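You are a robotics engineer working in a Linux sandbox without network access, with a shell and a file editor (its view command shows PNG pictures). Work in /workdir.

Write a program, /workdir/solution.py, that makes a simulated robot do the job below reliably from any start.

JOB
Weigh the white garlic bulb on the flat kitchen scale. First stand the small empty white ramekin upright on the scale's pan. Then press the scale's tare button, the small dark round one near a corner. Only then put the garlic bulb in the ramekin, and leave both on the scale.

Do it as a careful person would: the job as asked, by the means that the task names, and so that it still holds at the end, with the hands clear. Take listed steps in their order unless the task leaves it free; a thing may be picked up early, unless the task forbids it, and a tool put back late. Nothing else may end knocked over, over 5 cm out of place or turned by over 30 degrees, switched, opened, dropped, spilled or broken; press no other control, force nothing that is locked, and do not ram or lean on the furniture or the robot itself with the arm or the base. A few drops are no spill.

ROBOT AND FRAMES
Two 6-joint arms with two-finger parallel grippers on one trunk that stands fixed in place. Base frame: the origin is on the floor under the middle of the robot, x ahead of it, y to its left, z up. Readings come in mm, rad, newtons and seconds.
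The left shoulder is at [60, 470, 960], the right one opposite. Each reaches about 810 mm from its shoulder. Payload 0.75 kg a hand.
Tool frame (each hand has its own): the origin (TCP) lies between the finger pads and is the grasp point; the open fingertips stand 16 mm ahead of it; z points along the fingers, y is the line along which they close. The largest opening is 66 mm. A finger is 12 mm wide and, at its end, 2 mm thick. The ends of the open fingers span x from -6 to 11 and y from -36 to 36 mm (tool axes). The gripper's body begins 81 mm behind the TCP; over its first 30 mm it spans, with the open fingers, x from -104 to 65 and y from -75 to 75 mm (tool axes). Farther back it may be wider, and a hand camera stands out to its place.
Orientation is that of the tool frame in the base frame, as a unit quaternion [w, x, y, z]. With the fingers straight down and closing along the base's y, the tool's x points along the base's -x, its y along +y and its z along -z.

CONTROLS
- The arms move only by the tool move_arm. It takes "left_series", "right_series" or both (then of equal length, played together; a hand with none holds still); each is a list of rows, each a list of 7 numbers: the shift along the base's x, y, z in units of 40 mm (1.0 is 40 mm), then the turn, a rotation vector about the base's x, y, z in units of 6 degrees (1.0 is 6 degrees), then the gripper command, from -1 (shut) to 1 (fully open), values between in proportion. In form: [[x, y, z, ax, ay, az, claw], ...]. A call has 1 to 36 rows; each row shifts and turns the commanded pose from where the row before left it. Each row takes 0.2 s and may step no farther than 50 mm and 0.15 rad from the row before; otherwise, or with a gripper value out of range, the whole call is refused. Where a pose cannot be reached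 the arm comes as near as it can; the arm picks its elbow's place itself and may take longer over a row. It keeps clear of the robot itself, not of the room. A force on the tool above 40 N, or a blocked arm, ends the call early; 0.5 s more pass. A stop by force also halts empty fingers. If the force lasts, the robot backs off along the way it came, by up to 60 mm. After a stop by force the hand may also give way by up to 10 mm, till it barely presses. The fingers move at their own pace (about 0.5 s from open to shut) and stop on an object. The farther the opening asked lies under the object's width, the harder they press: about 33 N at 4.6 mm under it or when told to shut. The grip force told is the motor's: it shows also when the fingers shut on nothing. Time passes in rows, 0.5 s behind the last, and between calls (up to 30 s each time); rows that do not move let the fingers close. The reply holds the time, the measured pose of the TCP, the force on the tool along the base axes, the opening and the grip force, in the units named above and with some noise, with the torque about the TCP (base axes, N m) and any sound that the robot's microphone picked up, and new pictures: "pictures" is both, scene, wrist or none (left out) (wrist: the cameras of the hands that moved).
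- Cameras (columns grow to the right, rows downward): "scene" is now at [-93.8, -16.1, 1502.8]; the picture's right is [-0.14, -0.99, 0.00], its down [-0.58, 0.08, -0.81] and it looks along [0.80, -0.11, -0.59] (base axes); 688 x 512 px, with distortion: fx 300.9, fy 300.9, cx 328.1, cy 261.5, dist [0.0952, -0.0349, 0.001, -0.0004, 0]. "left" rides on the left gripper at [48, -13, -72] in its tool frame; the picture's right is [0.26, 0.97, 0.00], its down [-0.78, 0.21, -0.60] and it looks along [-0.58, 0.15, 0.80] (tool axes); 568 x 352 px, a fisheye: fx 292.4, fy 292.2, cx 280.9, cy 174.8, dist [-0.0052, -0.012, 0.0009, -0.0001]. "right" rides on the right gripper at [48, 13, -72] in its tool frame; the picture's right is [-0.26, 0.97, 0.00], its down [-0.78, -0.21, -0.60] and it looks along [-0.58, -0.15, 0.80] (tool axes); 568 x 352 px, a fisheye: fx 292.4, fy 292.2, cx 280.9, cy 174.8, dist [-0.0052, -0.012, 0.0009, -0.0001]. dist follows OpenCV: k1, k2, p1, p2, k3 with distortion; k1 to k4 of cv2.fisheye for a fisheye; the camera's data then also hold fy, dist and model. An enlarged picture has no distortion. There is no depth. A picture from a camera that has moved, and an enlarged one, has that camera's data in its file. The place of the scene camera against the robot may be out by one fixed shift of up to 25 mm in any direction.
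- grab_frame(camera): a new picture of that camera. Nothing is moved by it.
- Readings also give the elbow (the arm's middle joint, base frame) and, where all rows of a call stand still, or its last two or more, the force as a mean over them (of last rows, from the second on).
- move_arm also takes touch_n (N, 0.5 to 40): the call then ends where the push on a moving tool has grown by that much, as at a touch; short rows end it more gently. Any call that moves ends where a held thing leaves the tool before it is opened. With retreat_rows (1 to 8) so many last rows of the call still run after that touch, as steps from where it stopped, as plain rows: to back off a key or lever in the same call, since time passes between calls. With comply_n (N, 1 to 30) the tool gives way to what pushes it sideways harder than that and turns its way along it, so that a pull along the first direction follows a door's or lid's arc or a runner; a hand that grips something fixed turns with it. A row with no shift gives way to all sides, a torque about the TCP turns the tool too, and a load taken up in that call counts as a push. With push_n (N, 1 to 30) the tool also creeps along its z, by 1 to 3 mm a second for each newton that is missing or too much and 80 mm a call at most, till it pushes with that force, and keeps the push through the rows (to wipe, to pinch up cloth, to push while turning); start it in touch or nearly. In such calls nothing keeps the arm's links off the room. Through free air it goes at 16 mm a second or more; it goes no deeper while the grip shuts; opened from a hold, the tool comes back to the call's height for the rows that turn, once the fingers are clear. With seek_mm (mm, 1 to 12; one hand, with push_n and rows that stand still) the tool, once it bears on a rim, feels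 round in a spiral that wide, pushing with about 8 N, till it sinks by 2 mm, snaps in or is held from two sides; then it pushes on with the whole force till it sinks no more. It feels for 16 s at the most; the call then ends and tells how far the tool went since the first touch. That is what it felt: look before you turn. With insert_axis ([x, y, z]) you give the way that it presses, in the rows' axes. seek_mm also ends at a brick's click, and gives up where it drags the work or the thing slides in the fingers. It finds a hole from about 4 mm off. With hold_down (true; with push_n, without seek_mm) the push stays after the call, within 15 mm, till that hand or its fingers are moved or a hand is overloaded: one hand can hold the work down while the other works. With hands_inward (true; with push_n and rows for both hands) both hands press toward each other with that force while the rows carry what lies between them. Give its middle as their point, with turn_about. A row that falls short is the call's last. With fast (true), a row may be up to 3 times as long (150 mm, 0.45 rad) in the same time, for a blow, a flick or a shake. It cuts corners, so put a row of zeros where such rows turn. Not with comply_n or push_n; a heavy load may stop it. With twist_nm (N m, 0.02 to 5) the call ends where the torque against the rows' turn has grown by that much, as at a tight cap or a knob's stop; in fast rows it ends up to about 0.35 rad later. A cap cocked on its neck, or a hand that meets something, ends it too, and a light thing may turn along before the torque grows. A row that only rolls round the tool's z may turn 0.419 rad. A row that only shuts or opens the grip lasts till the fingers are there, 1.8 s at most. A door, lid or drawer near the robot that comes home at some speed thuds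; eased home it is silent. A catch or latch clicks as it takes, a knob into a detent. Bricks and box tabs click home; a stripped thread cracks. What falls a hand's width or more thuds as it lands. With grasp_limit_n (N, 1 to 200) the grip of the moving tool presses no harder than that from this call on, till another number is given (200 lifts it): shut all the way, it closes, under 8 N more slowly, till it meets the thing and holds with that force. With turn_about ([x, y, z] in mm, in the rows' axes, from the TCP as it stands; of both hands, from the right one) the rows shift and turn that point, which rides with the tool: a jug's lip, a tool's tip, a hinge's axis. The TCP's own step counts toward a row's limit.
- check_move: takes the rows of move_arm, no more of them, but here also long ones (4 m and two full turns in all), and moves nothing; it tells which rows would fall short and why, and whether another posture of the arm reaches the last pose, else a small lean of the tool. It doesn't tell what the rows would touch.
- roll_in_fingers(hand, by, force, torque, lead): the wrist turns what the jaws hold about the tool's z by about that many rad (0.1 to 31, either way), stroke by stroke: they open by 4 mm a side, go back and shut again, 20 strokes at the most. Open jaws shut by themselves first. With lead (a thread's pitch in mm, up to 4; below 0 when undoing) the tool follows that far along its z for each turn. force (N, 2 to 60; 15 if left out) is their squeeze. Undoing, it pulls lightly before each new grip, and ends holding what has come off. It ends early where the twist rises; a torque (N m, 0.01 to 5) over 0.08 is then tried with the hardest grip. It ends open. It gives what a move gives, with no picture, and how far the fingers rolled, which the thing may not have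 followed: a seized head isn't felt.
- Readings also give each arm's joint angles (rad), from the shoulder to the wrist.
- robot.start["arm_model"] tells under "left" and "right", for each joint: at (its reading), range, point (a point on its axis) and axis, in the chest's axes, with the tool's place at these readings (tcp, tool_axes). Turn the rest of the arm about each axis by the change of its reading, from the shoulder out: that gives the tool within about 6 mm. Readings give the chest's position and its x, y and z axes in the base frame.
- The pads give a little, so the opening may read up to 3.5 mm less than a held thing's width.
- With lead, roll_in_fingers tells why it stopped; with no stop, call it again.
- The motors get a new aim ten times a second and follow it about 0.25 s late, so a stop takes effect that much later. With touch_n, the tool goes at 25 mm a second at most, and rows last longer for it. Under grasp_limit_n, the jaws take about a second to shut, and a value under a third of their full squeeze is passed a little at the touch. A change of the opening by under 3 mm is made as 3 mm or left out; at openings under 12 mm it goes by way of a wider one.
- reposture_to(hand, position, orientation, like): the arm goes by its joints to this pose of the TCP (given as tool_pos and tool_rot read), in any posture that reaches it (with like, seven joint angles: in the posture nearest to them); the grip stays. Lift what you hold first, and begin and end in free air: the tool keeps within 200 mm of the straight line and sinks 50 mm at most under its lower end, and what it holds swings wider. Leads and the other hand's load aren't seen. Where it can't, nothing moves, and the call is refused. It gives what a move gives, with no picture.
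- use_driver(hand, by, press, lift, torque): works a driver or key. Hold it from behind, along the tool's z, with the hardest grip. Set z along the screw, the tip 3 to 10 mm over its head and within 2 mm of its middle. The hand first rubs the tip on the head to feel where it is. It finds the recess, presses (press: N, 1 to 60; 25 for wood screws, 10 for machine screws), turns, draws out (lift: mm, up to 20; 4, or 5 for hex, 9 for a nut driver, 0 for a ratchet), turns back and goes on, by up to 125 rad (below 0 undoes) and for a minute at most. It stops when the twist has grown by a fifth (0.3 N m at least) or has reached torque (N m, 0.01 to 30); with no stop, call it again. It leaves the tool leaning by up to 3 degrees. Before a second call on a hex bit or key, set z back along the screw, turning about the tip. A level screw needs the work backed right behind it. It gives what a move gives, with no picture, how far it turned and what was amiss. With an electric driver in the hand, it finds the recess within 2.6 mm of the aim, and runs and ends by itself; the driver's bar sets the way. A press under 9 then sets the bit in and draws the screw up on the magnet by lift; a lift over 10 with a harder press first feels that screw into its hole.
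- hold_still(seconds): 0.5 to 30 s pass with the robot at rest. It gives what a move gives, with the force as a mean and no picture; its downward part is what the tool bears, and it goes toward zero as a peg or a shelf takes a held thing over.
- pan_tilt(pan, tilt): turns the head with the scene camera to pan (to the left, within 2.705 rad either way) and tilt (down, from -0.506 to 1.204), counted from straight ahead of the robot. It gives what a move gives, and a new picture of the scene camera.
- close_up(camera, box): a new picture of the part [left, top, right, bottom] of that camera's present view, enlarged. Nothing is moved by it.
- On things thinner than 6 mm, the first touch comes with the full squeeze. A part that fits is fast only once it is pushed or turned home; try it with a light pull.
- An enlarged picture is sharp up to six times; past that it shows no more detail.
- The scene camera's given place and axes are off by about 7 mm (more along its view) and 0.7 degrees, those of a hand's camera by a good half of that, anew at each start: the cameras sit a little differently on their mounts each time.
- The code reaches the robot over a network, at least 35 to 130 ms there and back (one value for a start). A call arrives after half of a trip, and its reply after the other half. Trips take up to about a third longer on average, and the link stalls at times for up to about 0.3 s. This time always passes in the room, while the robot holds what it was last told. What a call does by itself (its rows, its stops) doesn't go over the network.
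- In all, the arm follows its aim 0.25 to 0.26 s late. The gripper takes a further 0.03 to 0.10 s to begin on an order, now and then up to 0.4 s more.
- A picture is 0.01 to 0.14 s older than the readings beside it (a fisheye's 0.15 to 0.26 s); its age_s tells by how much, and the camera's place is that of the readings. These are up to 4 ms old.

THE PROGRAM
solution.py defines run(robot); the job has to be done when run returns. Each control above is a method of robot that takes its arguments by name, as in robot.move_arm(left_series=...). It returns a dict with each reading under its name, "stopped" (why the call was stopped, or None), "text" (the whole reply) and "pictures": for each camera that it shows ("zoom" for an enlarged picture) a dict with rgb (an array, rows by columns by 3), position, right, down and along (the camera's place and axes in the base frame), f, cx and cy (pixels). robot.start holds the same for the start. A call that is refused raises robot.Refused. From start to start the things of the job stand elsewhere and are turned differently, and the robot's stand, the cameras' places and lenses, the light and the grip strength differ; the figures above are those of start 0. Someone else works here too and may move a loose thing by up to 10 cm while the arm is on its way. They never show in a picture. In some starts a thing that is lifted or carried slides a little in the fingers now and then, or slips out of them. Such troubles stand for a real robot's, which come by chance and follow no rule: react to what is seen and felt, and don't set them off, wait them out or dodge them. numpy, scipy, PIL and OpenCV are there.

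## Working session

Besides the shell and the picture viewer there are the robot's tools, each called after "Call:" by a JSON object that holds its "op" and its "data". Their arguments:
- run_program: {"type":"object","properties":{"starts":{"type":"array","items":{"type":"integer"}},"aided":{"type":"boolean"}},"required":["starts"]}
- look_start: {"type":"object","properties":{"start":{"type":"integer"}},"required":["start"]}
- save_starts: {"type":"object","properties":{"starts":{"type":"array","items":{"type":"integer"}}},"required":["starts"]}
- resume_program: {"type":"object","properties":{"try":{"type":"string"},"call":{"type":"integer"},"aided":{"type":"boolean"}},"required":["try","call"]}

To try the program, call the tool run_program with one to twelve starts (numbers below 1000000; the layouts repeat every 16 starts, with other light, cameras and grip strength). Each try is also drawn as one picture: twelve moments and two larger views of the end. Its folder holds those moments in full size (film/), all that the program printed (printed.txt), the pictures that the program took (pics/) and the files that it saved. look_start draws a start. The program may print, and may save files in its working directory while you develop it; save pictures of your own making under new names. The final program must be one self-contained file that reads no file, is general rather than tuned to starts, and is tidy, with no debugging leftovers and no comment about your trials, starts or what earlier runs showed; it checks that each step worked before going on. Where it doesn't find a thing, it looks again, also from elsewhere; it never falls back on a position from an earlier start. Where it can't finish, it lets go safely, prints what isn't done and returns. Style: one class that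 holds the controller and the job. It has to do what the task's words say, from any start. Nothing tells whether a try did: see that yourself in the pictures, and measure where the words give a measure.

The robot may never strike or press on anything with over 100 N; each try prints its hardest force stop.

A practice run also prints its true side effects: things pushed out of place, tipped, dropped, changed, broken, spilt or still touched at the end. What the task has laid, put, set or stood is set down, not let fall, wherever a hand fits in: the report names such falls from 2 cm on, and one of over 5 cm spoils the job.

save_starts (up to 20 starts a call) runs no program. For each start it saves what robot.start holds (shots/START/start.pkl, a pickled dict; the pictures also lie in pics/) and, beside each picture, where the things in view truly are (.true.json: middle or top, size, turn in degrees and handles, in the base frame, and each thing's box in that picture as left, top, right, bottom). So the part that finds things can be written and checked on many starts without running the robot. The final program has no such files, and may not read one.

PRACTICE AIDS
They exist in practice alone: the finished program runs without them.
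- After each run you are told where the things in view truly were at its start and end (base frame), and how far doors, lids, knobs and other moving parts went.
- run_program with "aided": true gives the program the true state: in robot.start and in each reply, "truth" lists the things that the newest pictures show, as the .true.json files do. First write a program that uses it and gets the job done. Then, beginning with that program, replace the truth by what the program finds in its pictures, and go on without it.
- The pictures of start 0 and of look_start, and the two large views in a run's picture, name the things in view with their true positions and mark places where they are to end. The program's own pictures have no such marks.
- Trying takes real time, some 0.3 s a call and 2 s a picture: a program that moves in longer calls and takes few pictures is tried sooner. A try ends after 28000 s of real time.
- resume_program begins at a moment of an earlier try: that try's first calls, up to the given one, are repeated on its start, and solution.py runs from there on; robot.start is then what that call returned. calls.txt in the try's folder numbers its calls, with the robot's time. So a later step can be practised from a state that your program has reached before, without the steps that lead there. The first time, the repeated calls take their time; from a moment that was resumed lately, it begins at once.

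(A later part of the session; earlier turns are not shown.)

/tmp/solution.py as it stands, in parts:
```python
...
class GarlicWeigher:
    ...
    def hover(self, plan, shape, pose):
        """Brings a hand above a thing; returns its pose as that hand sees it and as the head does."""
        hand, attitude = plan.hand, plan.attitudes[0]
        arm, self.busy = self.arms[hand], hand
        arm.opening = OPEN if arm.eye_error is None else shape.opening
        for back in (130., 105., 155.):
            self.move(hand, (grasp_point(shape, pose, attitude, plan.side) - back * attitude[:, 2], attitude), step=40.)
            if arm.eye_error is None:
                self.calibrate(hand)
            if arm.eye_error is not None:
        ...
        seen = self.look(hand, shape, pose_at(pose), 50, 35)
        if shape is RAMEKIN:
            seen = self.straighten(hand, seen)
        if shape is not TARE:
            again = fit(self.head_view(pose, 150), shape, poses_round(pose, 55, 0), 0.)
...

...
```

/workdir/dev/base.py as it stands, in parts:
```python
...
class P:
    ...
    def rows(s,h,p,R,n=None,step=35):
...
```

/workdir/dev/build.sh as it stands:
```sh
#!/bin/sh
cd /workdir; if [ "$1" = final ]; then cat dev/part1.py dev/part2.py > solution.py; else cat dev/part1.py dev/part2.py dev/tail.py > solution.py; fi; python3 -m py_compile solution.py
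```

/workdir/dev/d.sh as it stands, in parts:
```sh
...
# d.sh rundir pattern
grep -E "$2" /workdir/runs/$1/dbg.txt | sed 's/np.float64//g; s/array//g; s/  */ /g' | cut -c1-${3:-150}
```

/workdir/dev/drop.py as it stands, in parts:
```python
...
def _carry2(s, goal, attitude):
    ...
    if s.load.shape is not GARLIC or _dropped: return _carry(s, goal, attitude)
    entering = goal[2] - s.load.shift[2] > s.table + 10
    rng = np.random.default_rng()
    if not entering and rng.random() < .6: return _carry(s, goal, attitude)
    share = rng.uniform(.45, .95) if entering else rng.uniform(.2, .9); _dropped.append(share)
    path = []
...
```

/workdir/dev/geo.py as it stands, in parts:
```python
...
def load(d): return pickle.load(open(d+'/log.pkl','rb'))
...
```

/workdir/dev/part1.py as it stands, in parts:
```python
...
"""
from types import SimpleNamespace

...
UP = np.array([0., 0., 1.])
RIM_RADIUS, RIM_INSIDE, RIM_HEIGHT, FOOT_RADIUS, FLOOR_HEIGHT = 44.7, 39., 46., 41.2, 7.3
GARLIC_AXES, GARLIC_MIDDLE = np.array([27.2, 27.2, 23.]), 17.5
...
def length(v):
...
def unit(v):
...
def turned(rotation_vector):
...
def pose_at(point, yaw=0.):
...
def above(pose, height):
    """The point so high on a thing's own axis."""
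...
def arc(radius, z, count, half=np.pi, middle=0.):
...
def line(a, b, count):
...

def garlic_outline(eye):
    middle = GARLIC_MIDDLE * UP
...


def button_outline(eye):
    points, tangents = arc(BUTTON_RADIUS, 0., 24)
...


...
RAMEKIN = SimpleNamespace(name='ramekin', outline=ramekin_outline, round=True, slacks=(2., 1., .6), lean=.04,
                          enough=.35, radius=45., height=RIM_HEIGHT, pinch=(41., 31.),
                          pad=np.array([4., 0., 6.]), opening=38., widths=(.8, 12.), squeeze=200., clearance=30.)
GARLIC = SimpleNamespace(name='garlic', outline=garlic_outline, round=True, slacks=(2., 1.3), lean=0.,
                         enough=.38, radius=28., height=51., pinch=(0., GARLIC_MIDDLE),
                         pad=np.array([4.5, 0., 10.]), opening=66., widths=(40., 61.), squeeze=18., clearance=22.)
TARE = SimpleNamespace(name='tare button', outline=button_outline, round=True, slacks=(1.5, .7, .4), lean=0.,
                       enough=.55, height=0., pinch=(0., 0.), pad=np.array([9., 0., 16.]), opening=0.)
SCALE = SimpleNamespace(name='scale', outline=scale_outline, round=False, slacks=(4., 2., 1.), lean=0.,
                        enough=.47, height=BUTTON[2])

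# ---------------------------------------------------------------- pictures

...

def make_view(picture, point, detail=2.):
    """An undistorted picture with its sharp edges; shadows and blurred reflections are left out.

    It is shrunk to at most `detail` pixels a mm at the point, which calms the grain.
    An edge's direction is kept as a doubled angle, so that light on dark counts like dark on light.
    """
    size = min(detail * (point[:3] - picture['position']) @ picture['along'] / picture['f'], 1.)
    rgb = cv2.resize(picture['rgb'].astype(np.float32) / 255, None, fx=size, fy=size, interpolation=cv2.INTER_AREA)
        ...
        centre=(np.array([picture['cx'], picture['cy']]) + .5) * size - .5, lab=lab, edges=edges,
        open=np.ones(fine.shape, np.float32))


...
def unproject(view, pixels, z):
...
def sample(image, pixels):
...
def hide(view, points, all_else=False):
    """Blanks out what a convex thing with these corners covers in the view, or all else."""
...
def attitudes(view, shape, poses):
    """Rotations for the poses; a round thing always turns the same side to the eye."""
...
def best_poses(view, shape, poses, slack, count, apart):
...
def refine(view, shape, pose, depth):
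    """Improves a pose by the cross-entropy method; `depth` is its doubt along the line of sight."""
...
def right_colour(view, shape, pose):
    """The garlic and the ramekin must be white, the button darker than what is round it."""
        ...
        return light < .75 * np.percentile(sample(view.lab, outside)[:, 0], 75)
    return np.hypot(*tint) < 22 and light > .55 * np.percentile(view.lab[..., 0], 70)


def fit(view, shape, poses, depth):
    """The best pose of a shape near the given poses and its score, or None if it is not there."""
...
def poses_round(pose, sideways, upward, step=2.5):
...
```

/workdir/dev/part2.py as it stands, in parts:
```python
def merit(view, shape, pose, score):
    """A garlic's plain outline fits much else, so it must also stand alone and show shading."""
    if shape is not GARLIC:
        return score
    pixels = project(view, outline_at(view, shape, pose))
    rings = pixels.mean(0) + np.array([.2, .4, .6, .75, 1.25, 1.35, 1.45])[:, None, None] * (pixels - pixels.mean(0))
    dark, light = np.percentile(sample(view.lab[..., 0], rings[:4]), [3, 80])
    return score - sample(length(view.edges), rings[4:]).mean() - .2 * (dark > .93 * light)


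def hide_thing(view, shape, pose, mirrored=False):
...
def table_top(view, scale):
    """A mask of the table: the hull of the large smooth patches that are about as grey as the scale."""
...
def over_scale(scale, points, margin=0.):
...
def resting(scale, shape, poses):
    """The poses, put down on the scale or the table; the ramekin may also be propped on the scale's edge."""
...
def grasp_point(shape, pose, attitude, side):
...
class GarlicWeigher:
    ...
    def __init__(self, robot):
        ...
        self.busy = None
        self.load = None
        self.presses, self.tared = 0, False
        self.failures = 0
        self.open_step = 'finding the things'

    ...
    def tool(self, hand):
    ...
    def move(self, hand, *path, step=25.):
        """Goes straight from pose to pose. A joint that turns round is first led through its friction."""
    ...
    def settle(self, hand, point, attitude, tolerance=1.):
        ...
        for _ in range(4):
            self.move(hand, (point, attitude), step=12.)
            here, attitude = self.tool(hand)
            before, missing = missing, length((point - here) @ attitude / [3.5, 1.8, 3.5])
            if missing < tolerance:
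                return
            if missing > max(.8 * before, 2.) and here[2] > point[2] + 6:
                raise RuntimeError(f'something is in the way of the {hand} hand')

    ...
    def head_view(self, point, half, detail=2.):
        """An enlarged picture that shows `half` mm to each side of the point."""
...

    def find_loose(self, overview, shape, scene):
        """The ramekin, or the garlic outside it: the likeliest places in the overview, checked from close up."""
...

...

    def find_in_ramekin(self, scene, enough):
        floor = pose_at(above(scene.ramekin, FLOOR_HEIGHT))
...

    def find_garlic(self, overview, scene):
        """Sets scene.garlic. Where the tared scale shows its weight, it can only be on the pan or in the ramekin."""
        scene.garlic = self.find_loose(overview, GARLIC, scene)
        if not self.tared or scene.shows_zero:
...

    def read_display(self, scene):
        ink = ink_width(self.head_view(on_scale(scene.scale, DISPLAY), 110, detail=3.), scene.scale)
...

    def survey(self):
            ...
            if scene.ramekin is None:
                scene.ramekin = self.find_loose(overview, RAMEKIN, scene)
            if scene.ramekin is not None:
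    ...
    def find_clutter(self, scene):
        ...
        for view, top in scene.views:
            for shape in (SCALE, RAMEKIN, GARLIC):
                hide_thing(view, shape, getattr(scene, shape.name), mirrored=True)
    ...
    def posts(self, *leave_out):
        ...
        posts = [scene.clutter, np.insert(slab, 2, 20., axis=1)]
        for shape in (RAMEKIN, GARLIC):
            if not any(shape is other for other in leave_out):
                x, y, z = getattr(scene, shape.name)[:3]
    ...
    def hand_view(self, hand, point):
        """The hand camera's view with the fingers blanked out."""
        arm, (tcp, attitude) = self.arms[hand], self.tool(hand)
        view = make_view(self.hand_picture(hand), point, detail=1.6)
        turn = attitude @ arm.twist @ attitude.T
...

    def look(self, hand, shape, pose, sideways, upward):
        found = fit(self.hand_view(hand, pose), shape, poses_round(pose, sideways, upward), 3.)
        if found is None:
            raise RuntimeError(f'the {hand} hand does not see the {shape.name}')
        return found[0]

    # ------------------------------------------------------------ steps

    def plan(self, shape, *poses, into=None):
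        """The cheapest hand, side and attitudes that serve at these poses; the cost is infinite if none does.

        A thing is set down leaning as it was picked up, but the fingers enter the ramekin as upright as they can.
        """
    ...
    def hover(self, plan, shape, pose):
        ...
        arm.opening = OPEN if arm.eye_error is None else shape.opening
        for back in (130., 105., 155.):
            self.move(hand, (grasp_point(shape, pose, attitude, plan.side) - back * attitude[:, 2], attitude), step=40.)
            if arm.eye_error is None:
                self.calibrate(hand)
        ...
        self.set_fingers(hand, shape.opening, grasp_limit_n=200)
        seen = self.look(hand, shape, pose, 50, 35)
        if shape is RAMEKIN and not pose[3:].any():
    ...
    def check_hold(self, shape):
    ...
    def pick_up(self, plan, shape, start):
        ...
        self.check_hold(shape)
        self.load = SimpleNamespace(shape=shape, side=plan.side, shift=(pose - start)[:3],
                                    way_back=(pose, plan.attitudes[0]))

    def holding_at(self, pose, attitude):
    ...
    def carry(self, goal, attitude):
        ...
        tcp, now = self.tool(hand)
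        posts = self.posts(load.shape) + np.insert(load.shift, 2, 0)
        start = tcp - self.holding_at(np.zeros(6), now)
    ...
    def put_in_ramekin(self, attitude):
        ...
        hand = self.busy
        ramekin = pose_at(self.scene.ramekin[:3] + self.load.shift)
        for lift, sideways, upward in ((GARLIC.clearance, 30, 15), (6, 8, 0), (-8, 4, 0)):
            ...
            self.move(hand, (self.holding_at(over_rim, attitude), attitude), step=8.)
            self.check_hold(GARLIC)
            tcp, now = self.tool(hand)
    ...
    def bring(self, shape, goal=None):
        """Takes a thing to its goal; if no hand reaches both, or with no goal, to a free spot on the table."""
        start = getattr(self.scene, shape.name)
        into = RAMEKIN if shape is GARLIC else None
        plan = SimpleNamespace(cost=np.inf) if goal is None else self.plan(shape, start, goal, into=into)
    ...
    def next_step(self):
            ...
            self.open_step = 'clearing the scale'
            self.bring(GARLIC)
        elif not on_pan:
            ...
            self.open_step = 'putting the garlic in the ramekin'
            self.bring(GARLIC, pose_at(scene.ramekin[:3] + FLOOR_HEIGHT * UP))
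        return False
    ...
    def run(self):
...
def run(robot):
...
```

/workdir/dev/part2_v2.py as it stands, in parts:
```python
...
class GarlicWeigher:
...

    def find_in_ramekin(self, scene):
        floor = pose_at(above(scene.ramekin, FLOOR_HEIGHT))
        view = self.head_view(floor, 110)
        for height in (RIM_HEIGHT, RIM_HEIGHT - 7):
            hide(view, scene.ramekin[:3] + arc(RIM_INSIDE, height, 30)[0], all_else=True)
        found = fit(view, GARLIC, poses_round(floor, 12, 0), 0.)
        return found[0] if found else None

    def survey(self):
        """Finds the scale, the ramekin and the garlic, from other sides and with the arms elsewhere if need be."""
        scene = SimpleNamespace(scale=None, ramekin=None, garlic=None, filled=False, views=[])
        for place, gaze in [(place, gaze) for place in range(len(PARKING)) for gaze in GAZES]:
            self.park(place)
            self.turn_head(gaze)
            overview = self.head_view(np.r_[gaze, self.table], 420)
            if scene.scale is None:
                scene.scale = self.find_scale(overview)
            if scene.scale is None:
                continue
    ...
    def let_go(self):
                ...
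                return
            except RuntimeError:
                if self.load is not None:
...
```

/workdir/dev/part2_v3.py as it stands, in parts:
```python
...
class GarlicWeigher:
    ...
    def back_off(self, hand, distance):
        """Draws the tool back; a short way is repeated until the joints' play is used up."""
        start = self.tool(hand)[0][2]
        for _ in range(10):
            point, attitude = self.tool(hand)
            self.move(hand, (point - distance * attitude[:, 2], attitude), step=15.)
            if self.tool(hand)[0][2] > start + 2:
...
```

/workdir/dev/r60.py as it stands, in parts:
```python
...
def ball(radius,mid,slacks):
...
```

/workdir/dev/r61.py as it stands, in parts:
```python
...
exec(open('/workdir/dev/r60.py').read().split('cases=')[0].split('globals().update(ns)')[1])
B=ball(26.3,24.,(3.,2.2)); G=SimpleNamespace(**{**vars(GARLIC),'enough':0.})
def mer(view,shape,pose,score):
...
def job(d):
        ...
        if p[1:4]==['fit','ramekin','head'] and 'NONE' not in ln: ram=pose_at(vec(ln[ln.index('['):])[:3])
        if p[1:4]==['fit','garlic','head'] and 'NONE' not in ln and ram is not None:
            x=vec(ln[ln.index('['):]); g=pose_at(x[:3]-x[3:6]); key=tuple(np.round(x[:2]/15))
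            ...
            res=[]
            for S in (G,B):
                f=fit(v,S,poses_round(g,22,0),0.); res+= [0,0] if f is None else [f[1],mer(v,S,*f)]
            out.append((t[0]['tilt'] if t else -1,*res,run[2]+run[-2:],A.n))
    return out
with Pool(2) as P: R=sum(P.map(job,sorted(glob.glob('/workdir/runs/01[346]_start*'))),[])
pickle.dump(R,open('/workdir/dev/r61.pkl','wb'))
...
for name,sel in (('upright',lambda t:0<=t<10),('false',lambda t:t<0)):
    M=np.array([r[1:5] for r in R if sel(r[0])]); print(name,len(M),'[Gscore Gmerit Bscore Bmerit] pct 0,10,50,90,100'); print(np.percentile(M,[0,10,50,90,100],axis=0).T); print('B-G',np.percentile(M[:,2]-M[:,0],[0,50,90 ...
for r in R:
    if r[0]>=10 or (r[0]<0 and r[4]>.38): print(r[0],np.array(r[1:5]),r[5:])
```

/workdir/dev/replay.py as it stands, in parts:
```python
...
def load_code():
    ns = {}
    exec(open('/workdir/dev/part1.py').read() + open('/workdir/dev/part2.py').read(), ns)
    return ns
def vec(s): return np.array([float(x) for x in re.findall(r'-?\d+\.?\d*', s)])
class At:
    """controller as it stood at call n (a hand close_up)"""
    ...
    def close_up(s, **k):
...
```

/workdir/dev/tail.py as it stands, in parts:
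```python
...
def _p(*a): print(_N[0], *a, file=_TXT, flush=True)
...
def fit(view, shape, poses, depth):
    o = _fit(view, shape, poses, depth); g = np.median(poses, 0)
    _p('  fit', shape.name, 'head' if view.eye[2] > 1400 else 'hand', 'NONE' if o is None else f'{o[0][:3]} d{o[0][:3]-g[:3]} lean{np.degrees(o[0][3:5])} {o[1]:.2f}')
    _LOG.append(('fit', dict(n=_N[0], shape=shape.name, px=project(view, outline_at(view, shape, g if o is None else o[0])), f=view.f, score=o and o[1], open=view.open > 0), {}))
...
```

```bash
cd /workdir; python3 - <<'E'
p=open('dev/part1.py').read()
old=p[p.index("def garlic_outline(eye):"):p.index("def button_outline")]
new='''def bulb_outline(half_axes, height, eye):
    sight = (eye - height * UP) / half_axes
    distance = max(length(sight), 1.1)
    across = unit(np.cross(sight, [0, 1, 0]))
    axes = np.array([across, np.cross(unit(sight), across), unit(sight)])
    points, tangents = arc(np.sqrt(1 - distance ** -2), 1 / distance, 64)
    return height * UP + points @ axes * half_axes, unit(tangents @ axes * half_axes)


'''
p=p.replace(old,new)
p=p.replace("from types import SimpleNamespace","from functools import partial\nfrom types import SimpleNamespace")
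old=p[p.index("GARLIC = SimpleNamespace"):p.index("TARE = SimpleNamespace")]
new='''GARLIC = SimpleNamespace(name='garlic', outline=partial(bulb_outline, GARLIC_AXES, GARLIC_MIDDLE), round=True,
                         slacks=(2., 1.3), lean=0., enough=.38, radius=28., height=51., pinch=(0., GARLIC_MIDDLE),
                         pad=np.array([4.5, 0., 10.]), opening=66., widths=(40., 61.), squeeze=18., clearance=22.)
FALLEN_GARLIC = SimpleNamespace(**dict(vars(GARLIC), outline=partial(bulb_outline, 26.3, 24.), slacks=(3., 2.2),
                                       pinch=(0., 22.), widths=(32., 61.)))
'''
p=p.replace(old,new)
open('dev/part1.py','w').write(p)

q=open('dev/part2.py').read()
def rep(a,b,n=1):
    global q
    assert q.count(a)>=1,a
    assert n!=1 or q.count(a)==1,a
    q=q.replace(a,b)
rep("    if shape is not GARLIC:\n        return score\n","    if shape is RAMEKIN:\n        return score\n")
rep("    return score - sample(length(view.edges), rings[4:]).mean() - .2 * (dark > .93 * light)",
    "    crowded = sample(length(view.edges), rings[4:]).mean()\n    return score - crowded - .2 * (dark > .93 * light) - .1 * (shape is FALLEN_GARLIC)")
old=q[q.index("    def find_loose("):q.index("    def find_in_ramekin(")]
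new='''    def find_loose(self, overview, scene, *forms):
        """The pose and form of the ramekin, or of the garlic outside it.

        The likeliest places in the overview are checked from close up.
        """
        def without_ramekin(view):
            if scene.ramekin is not None:
                hide_thing(view, RAMEKIN, scene.ramekin)
            return view

        shape = forms[0]
        pixels = np.argwhere(table_top(overview, scene.scale)[::3, ::3])[:, ::-1] * 3
        places = resting(scene.scale, shape, np.pad(unproject(overview, pixels, self.table), ((0, 0), (0, 3))))
        guesses = best_poses(without_ramekin(overview), shape, places, 2.5, 16 if shape is GARLIC else 4, 30)
        guesses = [refine(overview, shape, guess, 0.) for guess in guesses]
        guesses = [guess for guess in guesses if right_colour(overview, shape, guess[0])]
        for guess, _ in sorted(guesses, key=lambda guess: -merit(overview, shape, *guess))[:3]:
            view = without_ramekin(self.head_view(above(guess, 20), 130))
            places = resting(scene.scale, shape, poses_round(guess, 22, 0))
            fits = [(form, *found) for form in forms if (found := fit(view, form, places, 0.))]
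            merits = [merit(view, *found) for found in fits]
            if max(merits, default=0) > .42:
                form, pose, _ = fits[np.argmax(merits)]
                return pose if length(pose[3:5]) > .13 else pose_at(pose), form
        return None, shape

'''
q=q.replace(old,new)
rep("scene.garlic = self.find_loose(overview, GARLIC, scene)","scene.garlic, scene.garlic_form = self.find_loose(overview, scene, GARLIC, FALLEN_GARLIC)")
rep("scene.ramekin = self.find_loose(overview, RAMEKIN, scene)","scene.ramekin, _ = self.find_loose(overview, scene, RAMEKIN)")
rep("for shape in (SCALE, RAMEKIN, GARLIC):","for shape in (SCALE, RAMEKIN, scene.garlic_form):")
rep("        for shape in (RAMEKIN, GARLIC):\n            if not any","        for shape in (RAMEKIN, scene.garlic_form):\n            if not any")
rep('''        found = fit(self.hand_view(hand, pose), shape, poses_round(pose, sideways, upward), 3.)
''','''        """A fallen garlic's outline is too rough to tell its distance, so it keeps the height it is given."""
        upward, depth = (0, 0.) if shape is FALLEN_GARLIC else (upward, 3.)
        found = fit(self.hand_view(hand, pose), shape, poses_round(pose, sideways, upward), depth)
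''')
rep('''        for back in (130., 105., 155.):
            self.move(hand, (grasp_point(shape, pose, attitude, plan.side) - back * attitude[:, 2], attitude), step=40.)
''','''        expected = pose + np.pad(self.shift, (0, 3))
        point = grasp_point(shape, expected, attitude, plan.side)
        for back in (130., 105., 155.):
            self.move(hand, (point - back * attitude[:, 2], attitude), step=40.)
''')
rep("seen = self.look(hand, shape, pose, 50, 35)","seen = self.look(hand, shape, expected, 50, 35)")
rep('''        self.load = SimpleNamespace(shape=shape, side=plan.side, shift=(pose - start)[:3],
                                    way_back=(pose, plan.attitudes[0]))
''','''        self.shift = (pose - start)[:3]
        self.load = SimpleNamespace(shape=shape, side=plan.side, way_back=(pose, plan.attitudes[0]))
''')
rep("self.load.shift","self.shift",2); rep("load.shift","self.shift",2)
rep("        self.load = None\n        self.presses","        self.load = None\n        self.shift = np.zeros(3)\n        self.presses")
rep("self.check_hold(GARLIC)","self.check_hold(self.load.shape)")
rep("into = RAMEKIN if shape is GARLIC else None","into = None if shape is RAMEKIN else RAMEKIN")
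rep("self.bring(GARLIC)","self.bring(scene.garlic_form)")
rep("self.bring(GARLIC, ","self.bring(scene.garlic_form, ")
open('dev/part2.py','w').write(q)
t=open('dev/tail.py').read()
t=t.replace("s.load.shift","s.shift").replace("_p('  fit', shape.name,","_p('  fit', shape.name + 'F' * (shape is FALLEN_GARLIC),")
open('dev/tail.py','w').write(t)
t=open('dev/drop.py').read()
t=t.replace("s.load.shift","s.shift").replace("rng.uniform(.45, .95)","rng.uniform(.65, .85)").replace("rng.random() < .6","True")
open('dev/drop.py','w').write(t)
E
grep -n "GARLIC\b" dev/part2.py; cat dev/part1.py dev/part2.py dev/tail.py dev/drop.py > solution.py; python3 -m py_compile solution.py; python3 -m pyflakes solution.py 2>/dev/null | head
```

```text
11:    return score - crowded - .2 * (dark > .93 * light) - .1 * (shape is FALLEN_GARLIC)
337:        guesses = best_poses(without_ramekin(overview), shape, places, 2.5, 16 if shape is GARLIC else 4, 30)
355:        found = fit(view, GARLIC, poses_round(floor, 12, 0), 0.)
360:        scene.garlic, scene.garlic_form = self.find_loose(overview, scene, GARLIC, FALLEN_GARLIC)
454:        upward, depth = (0, 0.) if shape is FALLEN_GARLIC else (upward, 3.)
565:        for lift, sideways, upward in ((GARLIC.clearance, 30, 15), (6, 8, 0), (-8, 4, 0)):
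571:            hide(view, tcp + now @ GARLIC.pad + 1.15 * GARLIC_AXES * unit(lattice(*[(-2, -1, 1, 2)] * 3)))
649:        garlic_off = not over_scale(scene.scale, scene.garlic, GARLIC.radius / 2)
```

Call:
{"op": "run_program", "data": {"starts": [57,60,62,63,64], "aided": true}}

```text
start 57: the program ran to its end; ended at 387 s after 465 calls; force stops 0; side effects: none; picture: runs/017_start57/film.png
truly, at the start (base frame, mm): ramekin middle [394.0, -181.0, 923.0], turned -7.0 degrees; kitchen scale pan top [452.0, 120.0, 918.0], turned 90.0 degrees; kitchen scale tare button middle [556.0, 175.0, 919.0], slid to -0.0 (shut 0.0, open 2.0); garlic bulb middle [576.0, -170.0, 926.0], turned -171.0 degrees; kitchen scale middle [470.0, 120.0, 909.0], turned 90.0 degrees; tomato middle [430.0, -300.0, 925.0], turned 90.0 degrees
truly, at the end (base frame, mm): ramekin middle [448.0, 122.0, 941.0], turned 35.0 degrees; kitchen scale pan top [452.0, 120.0, 918.0], turned 90.0 degrees; kitchen scale tare button middle [556.0, 175.0, 919.0], slid to -0.0 (shut 0.0, open 2.0); garlic bulb middle [430.0, -1.0, 918.0], turned 123.0 degrees; tomato middle [430.0, -300.0, 925.0], turned 90.0 degrees; dough ball middle [462.0, 551.0, 919.0]; dough ball middle [575.0, 479.0, 922.0]; baking tray middle [613.0, 518.0, 913.0], turned 139.0 degrees; dough ball middle [556.0, 653.0, 918.0]; dough ball middle [667.0, 381.0, 917.0]; dough ball middle [669.0, 571.0, 918.0]; kitchen scale middle [470.0, 120.0, 909.0], turned 90.0 degrees
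truly, parts that move: kitchen scale tare button slides from 0 (shut) to 2 (open) mm: -0 at the start, -0 to 2 on the way, -0 at the end
Trouble: test drop at 0.77 entering True.
Trouble: the garlic is nowhere to be seen.
Trouble: the garlic is nowhere to be seen.
Trouble: the garlic is nowhere to be seen.
Trouble: the garlic is nowhere to be seen.
Trouble: the garlic is nowhere to be seen.
Trouble: the garlic is nowhere to be seen.
Trouble: the garlic is nowhere to be seen.
Not done: putting the garlic in the ramekin and what follows.

start 60: the program ran to its end; ended at 165 s after 158 calls; force stops 0; side effects: none; picture: runs/017_start60/film.png
truly, at the start (base frame, mm): ramekin middle [506.0, -90.0, 923.0], turned 163.0 degrees; kitchen scale pan top [452.0, 70.0, 918.0], turned 90.0 degrees; kitchen scale tare button middle [556.0, 125.0, 919.0], slid to -0.0 (shut 0.0, open 2.0); garlic bulb middle [409.0, -198.0, 926.0], turned 126.0 degrees; kitchen scale middle [470.0, 70.0, 909.0], turned 90.0 degrees; tomato middle [430.0, -350.0, 925.0], turned 90.0 degrees
truly, at the end (base frame, mm): ramekin middle [446.0, 69.0, 941.0], turned -179.0 degrees; kitchen scale pan top [452.0, 70.0, 918.0], turned 90.0 degrees; kitchen scale tare button middle [556.0, 125.0, 919.0], slid to -0.0 (shut 0.0, open 2.0); garlic bulb middle [447.0, 73.0, 952.0], turned 138.0 degrees; tomato middle [430.0, -350.0, 925.0], turned 90.0 degrees; dough ball middle [462.0, 501.0, 919.0]; dough ball middle [575.0, 429.0, 922.0]; dough ball middle [556.0, 603.0, 918.0]; baking tray middle [613.0, 468.0, 913.0], turned 139.0 degrees; dough ball middle [669.0, 521.0, 918.0]; dough ball middle [667.0, 331.0, 917.0]
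truly, parts that move: kitchen scale tare button slides from 0 (shut) to 2 (open) mm: -0 at the start, -0 to 2 on the way, -0 at the end
Trouble: the right arm was stopped: stopped in row 8 (right hand): the held thing left the tool; the commanded pose is now the measured one.
Trouble: test drop at 0.74 entering True.
Done.

start 62: the program ran to its end; ended at 461 s after 531 calls; force stops 0; side effects: none; picture: runs/017_start62/film.png
truly, at the start (base frame, mm): ramekin middle [424.0, -79.0, 923.0], turned -72.0 degrees; kitchen scale pan top [452.0, 120.0, 918.0], turned 90.0 degrees; kitchen scale tare button middle [556.0, 175.0, 919.0], slid to -0.0 (shut 0.0, open 2.0); garlic bulb middle [525.0, -192.0, 926.0], turned -161.0 degrees; kitchen scale middle [470.0, 120.0, 909.0], turned 90.0 degrees; tomato middle [430.0, -300.0, 925.0], turned 90.0 degrees
truly, at the end (base frame, mm): ramekin middle [452.0, 114.0, 941.0], turned -17.0 degrees; kitchen scale pan top [452.0, 120.0, 918.0], turned 90.0 degrees; kitchen scale tare button middle [556.0, 175.0, 919.0], slid to -0.0 (shut 0.0, open 2.0); garlic bulb middle [446.0, -20.0, 918.0], turned 138.0 degrees; dough ball middle [462.0, 551.0, 919.0]; tomato middle [430.0, -300.0, 925.0], turned 90.0 degrees; dough ball middle [575.0, 479.0, 922.0]; baking tray middle [613.0, 518.0, 913.0], turned 139.0 degrees; dough ball middle [556.0, 653.0, 918.0]; dough ball middle [667.0, 381.0, 917.0]; kitchen scale middle [470.0, 120.0, 909.0], turned 90.0 degrees; dough ball middle [669.0, 571.0, 918.0]
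truly, parts that move: kitchen scale tare button slides from 0 (shut) to 2 (open) mm: -0 at the start, -0 to 2 on the way, -0 at the end
Trouble: the ramekin has moved.
Trouble: the left arm was stopped: stopped in row 3 (left hand): the held thing left the tool; the commanded pose is now the measured one.
Trouble: test drop at 0.71 entering True.
Trouble: the garlic is nowhere to be seen.
Trouble: the garlic is nowhere to be seen.
Trouble: the garlic is nowhere to be seen.
Trouble: the garlic is nowhere to be seen.
Trouble: the garlic is nowhere to be seen.
Trouble: the garlic is nowhere to be seen.
Trouble: the garlic is nowhere to be seen.
Not done: putting the garlic in the ramekin and what follows.

start 63: the program ran to its end; ended at 228 s after 222 calls; force stops 0; side effects: none; picture: runs/017_start63/film.png
truly, at the start (base frame, mm): ramekin middle [469.0, 24.0, 923.0], turned -34.0 degrees; kitchen scale pan top [452.0, 220.0, 918.0], turned 90.0 degrees; kitchen scale tare button middle [556.0, 275.0, 919.0], slid to -0.0 (shut 0.0, open 2.0); garlic bulb middle [477.0, -94.0, 926.0], turned -8.0 degrees; kitchen scale middle [470.0, 220.0, 909.0], turned 90.0 degrees; tomato middle [430.0, -200.0, 925.0], turned 90.0 degrees
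truly, at the end (base frame, mm): ramekin middle [434.0, 235.0, 941.0], turned -49.0 degrees; kitchen scale pan top [452.0, 220.0, 918.0], turned 90.0 degrees; kitchen scale tare button middle [556.0, 275.0, 919.0], slid to -0.0 (shut 0.0, open 2.0); garlic bulb middle [439.0, 235.0, 952.0], turned -9.0 degrees; dough ball middle [462.0, 651.0, 919.0]; tomato middle [430.0, -200.0, 925.0], turned 90.0 degrees; dough ball middle [575.0, 579.0, 922.0]; kitchen scale middle [470.0, 220.0, 909.0], turned 90.0 degrees; baking tray middle [613.0, 618.0, 913.0], turned 139.0 degrees; dough ball middle [667.0, 481.0, 917.0]; dough ball middle [556.0, 753.0, 918.0]
truly, parts that move: kitchen scale tare button slides from 0 (shut) to 2 (open) mm: -0 at the start, -0 to 2 on the way, -0 at the end
Trouble: the left hand does not see the ramekin.
Trouble: the left hand does not see the garlic.
Trouble: the left hand does not see the garlic.
Trouble: the left hand does not see the garlic.
Trouble: test drop at 0.73 entering True.
Trouble: the garlic has moved.
Done.

start 64: the program ran to its end; ended at 226 s after 203 calls; force stops 0; side effects: none; picture: runs/017_start64/film.png
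truly, at the start (base frame, mm): ramekin middle [509.0, -37.0, 923.0], turned 85.0 degrees; kitchen scale pan top [452.0, 120.0, 918.0], turned 90.0 degrees; kitchen scale tare button middle [556.0, 175.0, 919.0], slid to -0.0 (shut 0.0, open 2.0); garlic bulb middle [396.0, -165.0, 926.0], turned -118.0 degrees; kitchen scale middle [470.0, 120.0, 909.0], turned 90.0 degrees; tomato middle [430.0, -300.0, 925.0], turned 90.0 degrees
truly, at the end (base frame, mm): ramekin middle [445.0, 121.0, 941.0], turned 109.0 degrees; kitchen scale pan top [452.0, 120.0, 918.0], turned 90.0 degrees; kitchen scale tare button middle [556.0, 175.0, 919.0], slid to -0.0 (shut 0.0, open 2.0); garlic bulb middle [445.0, 126.0, 952.0], turned -20.0 degrees; dough ball middle [462.0, 551.0, 919.0]; tomato middle [430.0, -300.0, 925.0], turned 90.0 degrees; dough ball middle [575.0, 479.0, 922.0]; baking tray middle [613.0, 518.0, 913.0], turned 139.0 degrees; dough ball middle [556.0, 653.0, 918.0]; dough ball middle [667.0, 381.0, 917.0]; dough ball middle [669.0, 571.0, 918.0]; kitchen scale middle [470.0, 120.0, 909.0], turned 90.0 degrees
truly, parts that move: kitchen scale tare button slides from 0 (shut) to 2 (open) mm: -0 at the start, -0 to 2 on the way, -0 at the end
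Trouble: the right hand does not see the ramekin.
Trouble: something is in the way of the left hand.
Trouble: test drop at 0.67 entering True.
Done.
```

```bash
cd /workdir; F() { sed 's/np.float64//g; s/array//g; s/  */ /g; s/lean\[[^]]*\]//; s/\.0\b//g; s/RuntimeError: //' | cut -c1-100; }; for s in 57 62; do awk '/test drop/{f=1} f' runs/017_start$s/dbg.txt | grep -E 'fit garlic|TRUTH' | F | head -8; echo; done; grep -E 'SURVEY|PICKED|HOVER|LETGO|fit garlicF? hand|TRUTH' runs/017_start63/dbg.txt | F | sed -n 8,42p; echo; grep -B7 'something is in' runs/017_start64/dbg.txt | F
```

```text
134 TRUTH at release [('r', [448, 122, 941], 0), ('g', [430, -1, 918], 131)]
142 fit garlic head [1087. -143. 896.8] d[-0.7 -2.6 -0. ]  0.40
142 fit garlicF head [1076.4 -140.6 896.8] d[-11.3 -0.2 0. ]  0.49
143 fit garlic head NONE
143 fit garlicF head [770. 433.9 896.8] d[-8.7 -4.8 -0. ]  0.40
144 fit garlic head [453.6 2.4 896.8] d[-0.8 -1.1 -0. ]  0.42
144 fit garlicF head [448.2 2.9 896.8] d[-6.3 -0.6 0. ]  0.45
147 fit garlic head [450.7 -0.4 896.8] d[ 0.7 -0.4 -0. ]  0.41

200 TRUTH at release [('r', [452, 114, 941], 0), ('g', [446, -20, 918], 131)]
208 fit garlic head NONE
208 fit garlicF head [445.7 -15.6 907.3] d[-4. -3.8 0. ]  0.49
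209 fit garlic head [1074.9 -143.4 907.3] d[-7. 0. 0.]  0.53
209 fit garlicF head [1059.4 -141.3 907.3] d[-22.5 2.1 0. ]  0.41
210 fit garlic head NONE
210 fit garlicF head [674.3 284.7 907.3] d[-16.8 -7.2 -0. ]  0.40
213 fit garlic head NONE

46 TRUTH at release [('r', [439, 230, 943], 2), ('g', [477, -94, 926], 0)]
54 SURVEY t 56.8 [450.8 228.2 895.8] [419.2 238.8 913.8] [0. 0.] [460.9 -85. 895.8] False 1437
57 HOVER shift [ 5.9 -9.5 -4.2]
72 SURVEY t 73.8 [450.6 228.2 895.9] [419.1 238.8 913.9] [0. 0.] [460.8 -85. 895.9] False 1431
75 fit garlic hand [469.3 -79.8 885.9] d[-10.4 6.1 -4.9]  0.70
76 HOVER shift [ 8.8 5.3 -10. ]
78 fit garlic hand [476.1 -84.8 884. ] d[ 6.8 -5.1 -1.8]  0.65
80 fit garlic hand [479.4 -85.1 887.9] d[ 3.3 -0.3 3.9]  0.58
82 fit garlic hand NONE
82 LETGO the left hand does not see the garlic
84 TRUTH at release [('r', [439, 230, 941], 0), ('g', [477, -94, 926], 0)]
92 SURVEY t 94.2 [450.8 228.3 895.5] [419.3 238.9 913.5] [0. 0.] [461.1 -85.1 895.5] False 1446
95 fit garlic hand [470.1 -80.3 884.6] d[-9.8 5.6 -5.9]  0.73
96 HOVER shift [ 9.3 4.8 -10.9]
98 fit garlic hand [474.8 -83.6 884.3] d[ 4.7 -3.3 -0.3]  0.67
100 fit garlic hand [478.8 -84.6 887.1] d[ 4. -1. 2.8]  0.56
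102 fit garlic hand NONE
102 LETGO the left hand does not see the garlic
104 TRUTH at release [('r', [439, 230, 941], 0), ('g', [477, -94, 926], 0)]
112 SURVEY t 115.3 [450.9 228.3 895.5] [419.4 239. 913.5] [0. 0.] [461.1 -85.1 895.5] False 1435
115 fit garlic hand [467.6 -80.6 887.9] d[-12.3 5.4 -2.6]  0.65
116 HOVER shift [ 6.7 4.5 -7.7]
118 fit garlic hand [473.2 -86.9 887.1] d[ 5.6 -6.3 -0.8]  0.68
120 fit garlic hand [477.4 -88.1 887. ] d[ 4.2 -1.3 -0. ]  0.67
122 fit garlic hand NONE
122 LETGO the left hand does not see the garlic
124 TRUTH at release [('r', [439, 230, 941], 0), ('g', [477, -94, 926], 0)]
132 SURVEY t 136.2 [450.9 228.3 895.5] [419.4 239.1 913.5] [0. 0.] [461.1 -85.1 895.5] False 1432
135 fit garlic hand [469.7 -79. 887. ] d[-10.3 7. -3.4]  0.67
136 HOVER shift [ 9.6 7.2 -8.5]
138 fit garlic hand [477.4 -82.3 886.1] d[ 7.7 -3.3 -0.9]  0.61
140 fit garlic hand [481.4 -83.5 887.5] d[ 4. -1.1 1.4]  0.60
142 fit garlic hand [482. -83.7 890.8] d[ 0.6 -0.3 3.3]  0.67
145 PICKED [21.8 2.4 -4.7] 54.6 15.4
150 LETGO test drop at 0.73 entering True

37 mv l d [ 4.7 -12.7 -23.7] err [-1.3 -0.5 0.3] F [-11.5, 17.5, -1.4] w 38 z 967.9
38 fit ramekin hand [442.7 -53.8 909. ] d[ 3.2 -0.9 -1.3]  0.71
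39 mv l d [ 7.8 -10.5 -20.7] err [-1.5 -0. -1. ] F [-12.3, 17.8, -2.1] w 38 z 946.2
40 fingers 0 5.2
41 PICKED [17.5 9.4 15.7] 5.2 22.2
42 mv l d [ 0. 0. 30.6] err [-0.1 1.1 -7.7] F [0.4, 1.9, -9.6] w 5.2 z 969.5
43 mv l d [ 0.1 -1.1 7.7] err [ 0.5 -0.2 9.7] F [-5.4, 8.5, -9.2] w 5.2 z 986.9
43 LETGO something is in the way of the left hand
```

```bash
cd /workdir; python3 dev/vf.py 3 .75 017_start57:144 017_start62:208 017_start63:80,82,122,142
```

```text
(no output)
```

View /workdir/dev/m1.png

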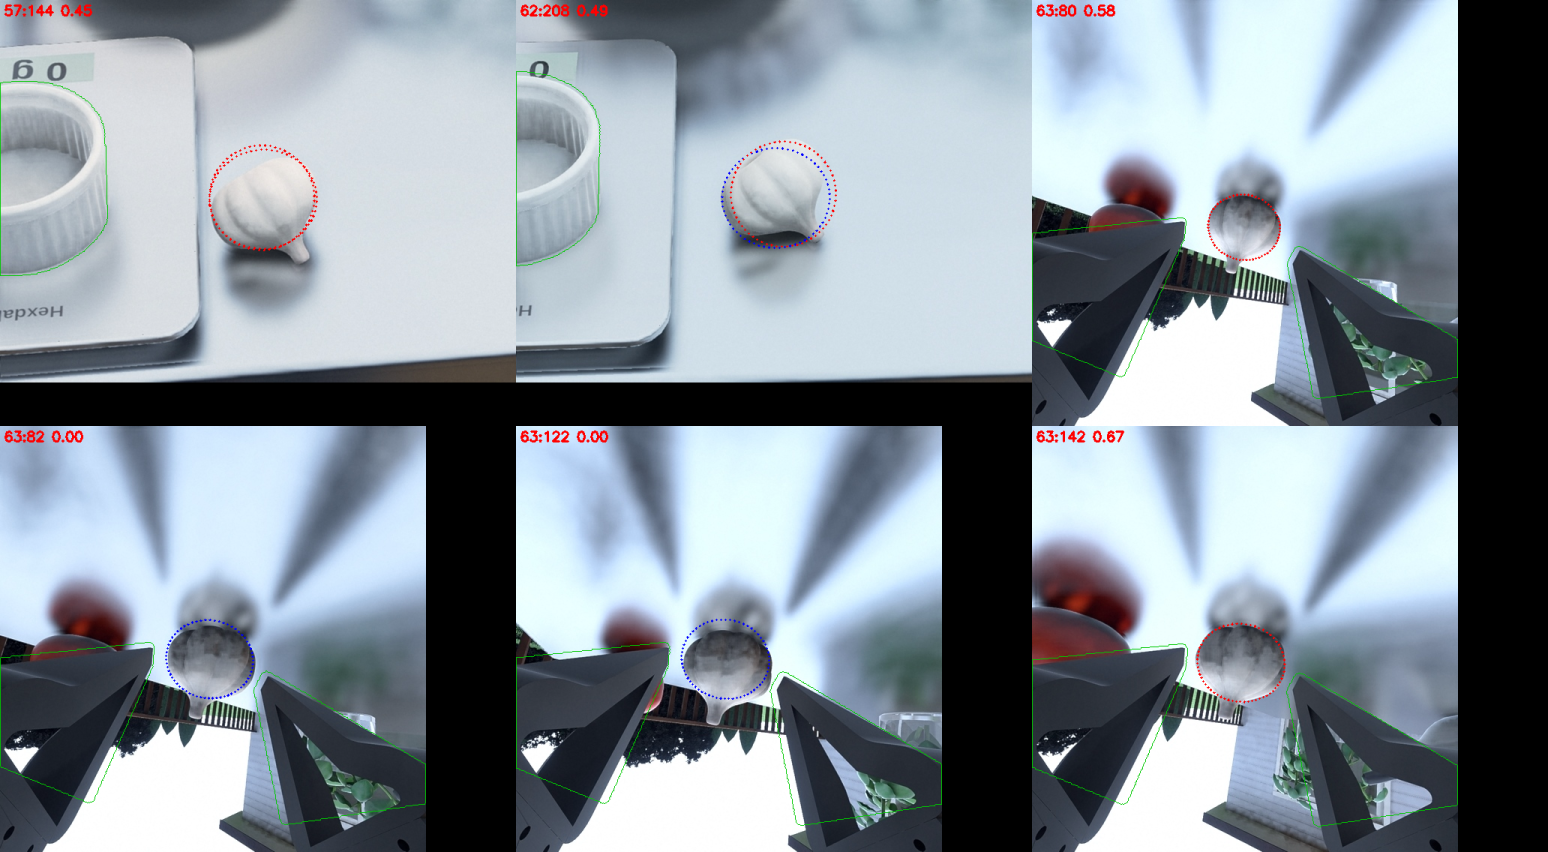

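```bash
cd /workdir; python3 - <<'E'
p=open('dev/part1.py').read()
old=p[p.index("def bulb_outline("):p.index("def button_outline")]
new='''def bulb_outline(half_axes, height, eye, flat=1., slant=0.):
    """An ellipsoid's outline, which may be flattened across a slanting line."""
    sight = (eye - height * UP) / half_axes
    distance = max(length(sight), 1.1)
    across = unit(np.cross(sight, [0, 1, 0]))
    axes = np.diag([flat, 1, 1]) @ turned(slant * UP) @ [across, np.cross(unit(sight), across), unit(sight)]
    points, tangents = arc(np.sqrt(1 - distance ** -2), 1 / distance, 64)
    return height * UP + points @ axes * half_axes, unit(tangents @ axes * half_axes)


'''
p=p.replace(old,new); open('dev/part1.py','w').write(p)
s=open('dev/r61.py').read()
s=s.replace("B=ball(26.3,24.,(3.,2.2));","RAD,FLAT,SL=map(float,sys.argv[1:4]); BS=[SimpleNamespace(**dict(vars(GARLIC),enough=0.,slacks=(3.,SL),outline=partial(bulb_outline,RAD,24.,flat=f,slant=a))) for f,a in [(1,0)]+[(FLAT,k*np.pi/4) for k in range(4)]];")
s=s.replace('''            for S in (G,B):
                f=fit(v,S,poses_round(g,22,0),0.); res+= [0,0] if f is None else [f[1],mer(v,S,*f)]
''','''            for SS in ([G],BS):
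                res+=max(([0,0] if (f:=fit(v,S,poses_round(g,22,0),0.)) is None else [f[1],mer(v,S,*f)] for S in SS),key=lambda x:x[1])
''')
s=s.replace("p[1:4]==['fit','garlic','head']","p[1:4]==['fit','garlicF' if run[2]=='7' else 'garlic','head']").replace("01[346]_","01[3467]_").replace("r[4]>.38","r[4]>.47")
s=s.replace("M[:,2]-M[:,0]","M[:,3]-M[:,1]").replace("print(np.percentile(M,[0,10,50,90,100],axis=0).T)","print(*np.percentile(M,[0,10,50,90,100],axis=0).T[1::2])")
s=s.replace("print(r[0],np.array(r[1:5]),r[5:])","print(r[0],np.array(r[1:5])[1::2],r[5],end='; ')")
open('dev/r62.py','w').write(s)
E
python3 dev/r62.py 27.2 .76 1.8; echo; python3 dev/r62.py 27 .82 1.4
```

```text
upright 58 [Gscore Gmerit Bscore Bmerit] pct 0,10,50,90,100
[0.28 0.62 0.69 0.75 0.77] [0.3  0.59 0.65 0.79 0.86]
B-G [-0.13 -0.    0.06  0.09]
false 75 [Gscore Gmerit Bscore Bmerit] pct 0,10,50,90,100
[-0.    0.11  0.24  0.33  0.4 ] [0.1  0.2  0.32 0.38 0.5 ]
B-G [-0.06  0.07  0.16  0.21]
-1 [0.33 0.49] 449; 128 [0.39 0.59] 657; 128 [0.35 0.58] 657; 128 [0.37 0.59] 657; 50 [0.38 0.52] 660; -1 [0.4 0.5] 660; 50 [0.37 0.54] 660; 135 [0.47 0.7 ] 661; 131 [0.23 0.44] 757; 131 [0.28 0.58] 762; 131 [0.28 0.62] 762; -1 [0.27 0.48] 762; 131 [0.28 0.62] 762; 
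upright 58 [Gscore Gmerit Bscore Bmerit] pct 0,10,50,90,100
[0.28 0.62 0.69 0.75 0.77] [0.28 0.55 0.64 0.73 0.78]
B-G [-0.14 -0.05  0.01  0.04]
false 75 [Gscore Gmerit Bscore Bmerit] pct 0,10,50,90,100
[-0.    0.11  0.24  0.33  0.4 ] [0.1  0.17 0.28 0.35 0.49]
B-G [-0.05  0.03  0.11  0.18]
-1 [0.33 0.49] 449; 128 [0.39 0.52] 657; 128 [0.35 0.49] 657; 128 [0.37 0.52] 657; 50 [0.38 0.54] 660; 50 [0.37 0.5 ] 660; 135 [0.47 0.61] 661; 131 [0.23 0.31] 757; 131 [0.28 0.43] 762; 131 [0.28 0.46] 762; 131 [0.28 0.47] 762; 
```

```bash
cd /workdir; python3 - <<'E'
p=open('dev/part1.py').read()
old=p[p.index("FALLEN_GARLIC = "):p.index("TARE = SimpleNamespace")]
new='''FALLEN_GARLICS = [SimpleNamespace(**dict(vars(GARLIC), slacks=(3., 1.8), pinch=(0., 22.), widths=(32., 61.),
                                         outline=partial(bulb_outline, 27.2, 24., flat=flat, slant=np.radians(slant))))
                  for flat, slant in ((1., 0), (.76, 0), (.76, 45), (.76, 90), (.76, 135))]
'''
p=p.replace(old,new)
p=p.replace("def make_view(picture, point, detail=2.):","def make_view(picture, point, detail=2., white=.55):")
p=p.replace("        open=np.ones(fine.shape, np.float32))","        open=np.ones(fine.shape, np.float32), white=white * np.percentile(lab[..., 0], 70))")
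p=p.replace("light > .55 * np.percentile(view.lab[..., 0], 70)","light > view.white")
p=p.replace('''light on dark counts like dark on light.
''','''light on dark counts like dark on light.
    `white` is how light a white thing is at least, as a share of the picture's lighter parts.
''')
open('dev/part1.py','w').write(p)
q=open('dev/part2.py').read()
def rep(a,b):
    global q
    assert q.count(a)==1,a
    q=q.replace(a,b)
rep(".1 * (shape is FALLEN_GARLIC)",".09 * (shape is not GARLIC)")
rep("detail=1.6)","detail=1.6, white=.25)")
old=q[q.index("    def look(self"):q.index("    # ------------------------------------------------------------ steps")]
new='''    def look(self, hand, shape, pose, sideways, upward):
        """A thing's pose; a fallen garlic's outline is too rough to tell its distance, so it keeps its height."""
        view = self.hand_view(hand, pose)
        if any(shape is form for form in FALLEN_GARLICS):
            fits = [fit(view, form, poses_round(pose, sideways, 0), 0.) for form in FALLEN_GARLICS]
        else:
            fits = [fit(view, shape, poses_round(pose, sideways, upward), 3.)]
        if not any(fits):
            raise RuntimeError(f'the {hand} hand does not see the {shape.name}')
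        return max(filter(None, fits), key=lambda found: found[1])[0]

'''
q=q.replace(old,new)
old=q[q.index("    def find_in_ramekin("):q.index("    def read_display(")]
new='''    def find_in_ramekin(self, scene):
        floor = pose_at(above(scene.ramekin, FLOOR_HEIGHT))
        view = self.head_view(floor, 110)
        for height in (RIM_HEIGHT, RIM_HEIGHT - 7):
            hide(view, scene.ramekin[:3] + arc(RIM_INSIDE, height, 30)[0], all_else=True)
        return fit(view, GARLIC, poses_round(floor, 12, 0), 0.)

    def find_garlic(self, overview, scene):
        """Sets scene.garlic. A faint sight of it in the ramekin counts if nothing else explains the weight shown."""
        inside, score = (self.tared and not scene.shows_zero and self.find_in_ramekin(scene)) or (None, 0.)
        if score < .62:
            scene.garlic, scene.garlic_form = self.find_loose(overview, scene, GARLIC, *FALLEN_GARLICS)
            beside = scene.garlic is not None and over_scale(scene.scale, scene.garlic)
            if score < .45 or beside or not scene.shows_weight:
                return
        scene.garlic, scene.garlic_form, scene.filled = inside, GARLIC, True

'''
q=q.replace(old,new)
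rep('''            self.move(hand, (point, attitude), step=12.)
            here, attitude = self.tool(hand)
''','''            start = self.tool(hand)[0]
            self.move(hand, (point, attitude), step=12.)
            here, attitude = self.tool(hand)
''')
rep("and here[2] > point[2] + 6:","and min(start[2], here[2]) > point[2] + 6:")
open('dev/part2.py','w').write(q)
t=open('dev/tail.py').read()
t=t.replace("(shape is FALLEN_GARLIC)","any(shape is f for f in FALLEN_GARLICS)")
open('dev/tail.py','w').write(t)
E
cat dev/part1.py dev/part2.py dev/tail.py dev/drop.py > solution.py; python3 -m py_compile solution.py
cat > dev/r63.py <<'E'
import sys, glob; sys.path.insert(0,'/workdir/dev')
from replay import *
ns=load_code(); globals().update(ns)
full=[];empty=[]
for d in sorted(glob.glob('/workdir/runs/01[3467]_start*')):
    A=At(ns,d.split('/')[-1]); last=None; rows=[]
    for ln in A.txt:
        p=ln.split()
        if p[1:4]==['fit','ramekin','head'] and 'NONE' not in ln: last=(int(p[0]),vec(ln[ln.index('['):])[:3])
        if p[1:2]==['SURVEY'] and last:
            x=vec(ln[ln.index('['):])
            if x[5]-x[2]>10: rows.append((*last,'True' in ln))
    for n,r,f in rows[-3:]:
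        A.n=n; floor=pose_at(r+FLOOR_HEIGHT*UP); v=make_view(A.close_up()['pictures']['zoom'],floor)
        for h in (RIM_HEIGHT,RIM_HEIGHT-7): hide(v,r+arc(RIM_INSIDE,h,30)[0],all_else=True)
        o=fit(v,GARLIC,poses_round(floor,12,0),0.); (full if f else empty).append(o[1] if o else 0)
np.set_printoptions(precision=2); print('full',np.sort(full)); print('empty',len(empty),np.sort(empty)[-10:])
E
python3 dev/r63.py
```

```text
full [0.65 0.66 0.69 0.69 0.7  0.7  0.71 0.71 0.72 0.73 0.73 0.74 0.75 0.75 0.76 0.78 0.79 0.8  0.81 0.81 0.84 0.87]
empty 58 [0.51 0.52 0.52 0.52 0.52 0.53 0.53 0.53 0.54 0.55]
```

```bash
cd /workdir; sed -i 's/if score < .62:/if score < .6:/' dev/part2.py; cat dev/part1.py dev/part2.py dev/tail.py dev/drop.py > solution.py; python3 -m py_compile solution.py
```

```text
(no output)
```

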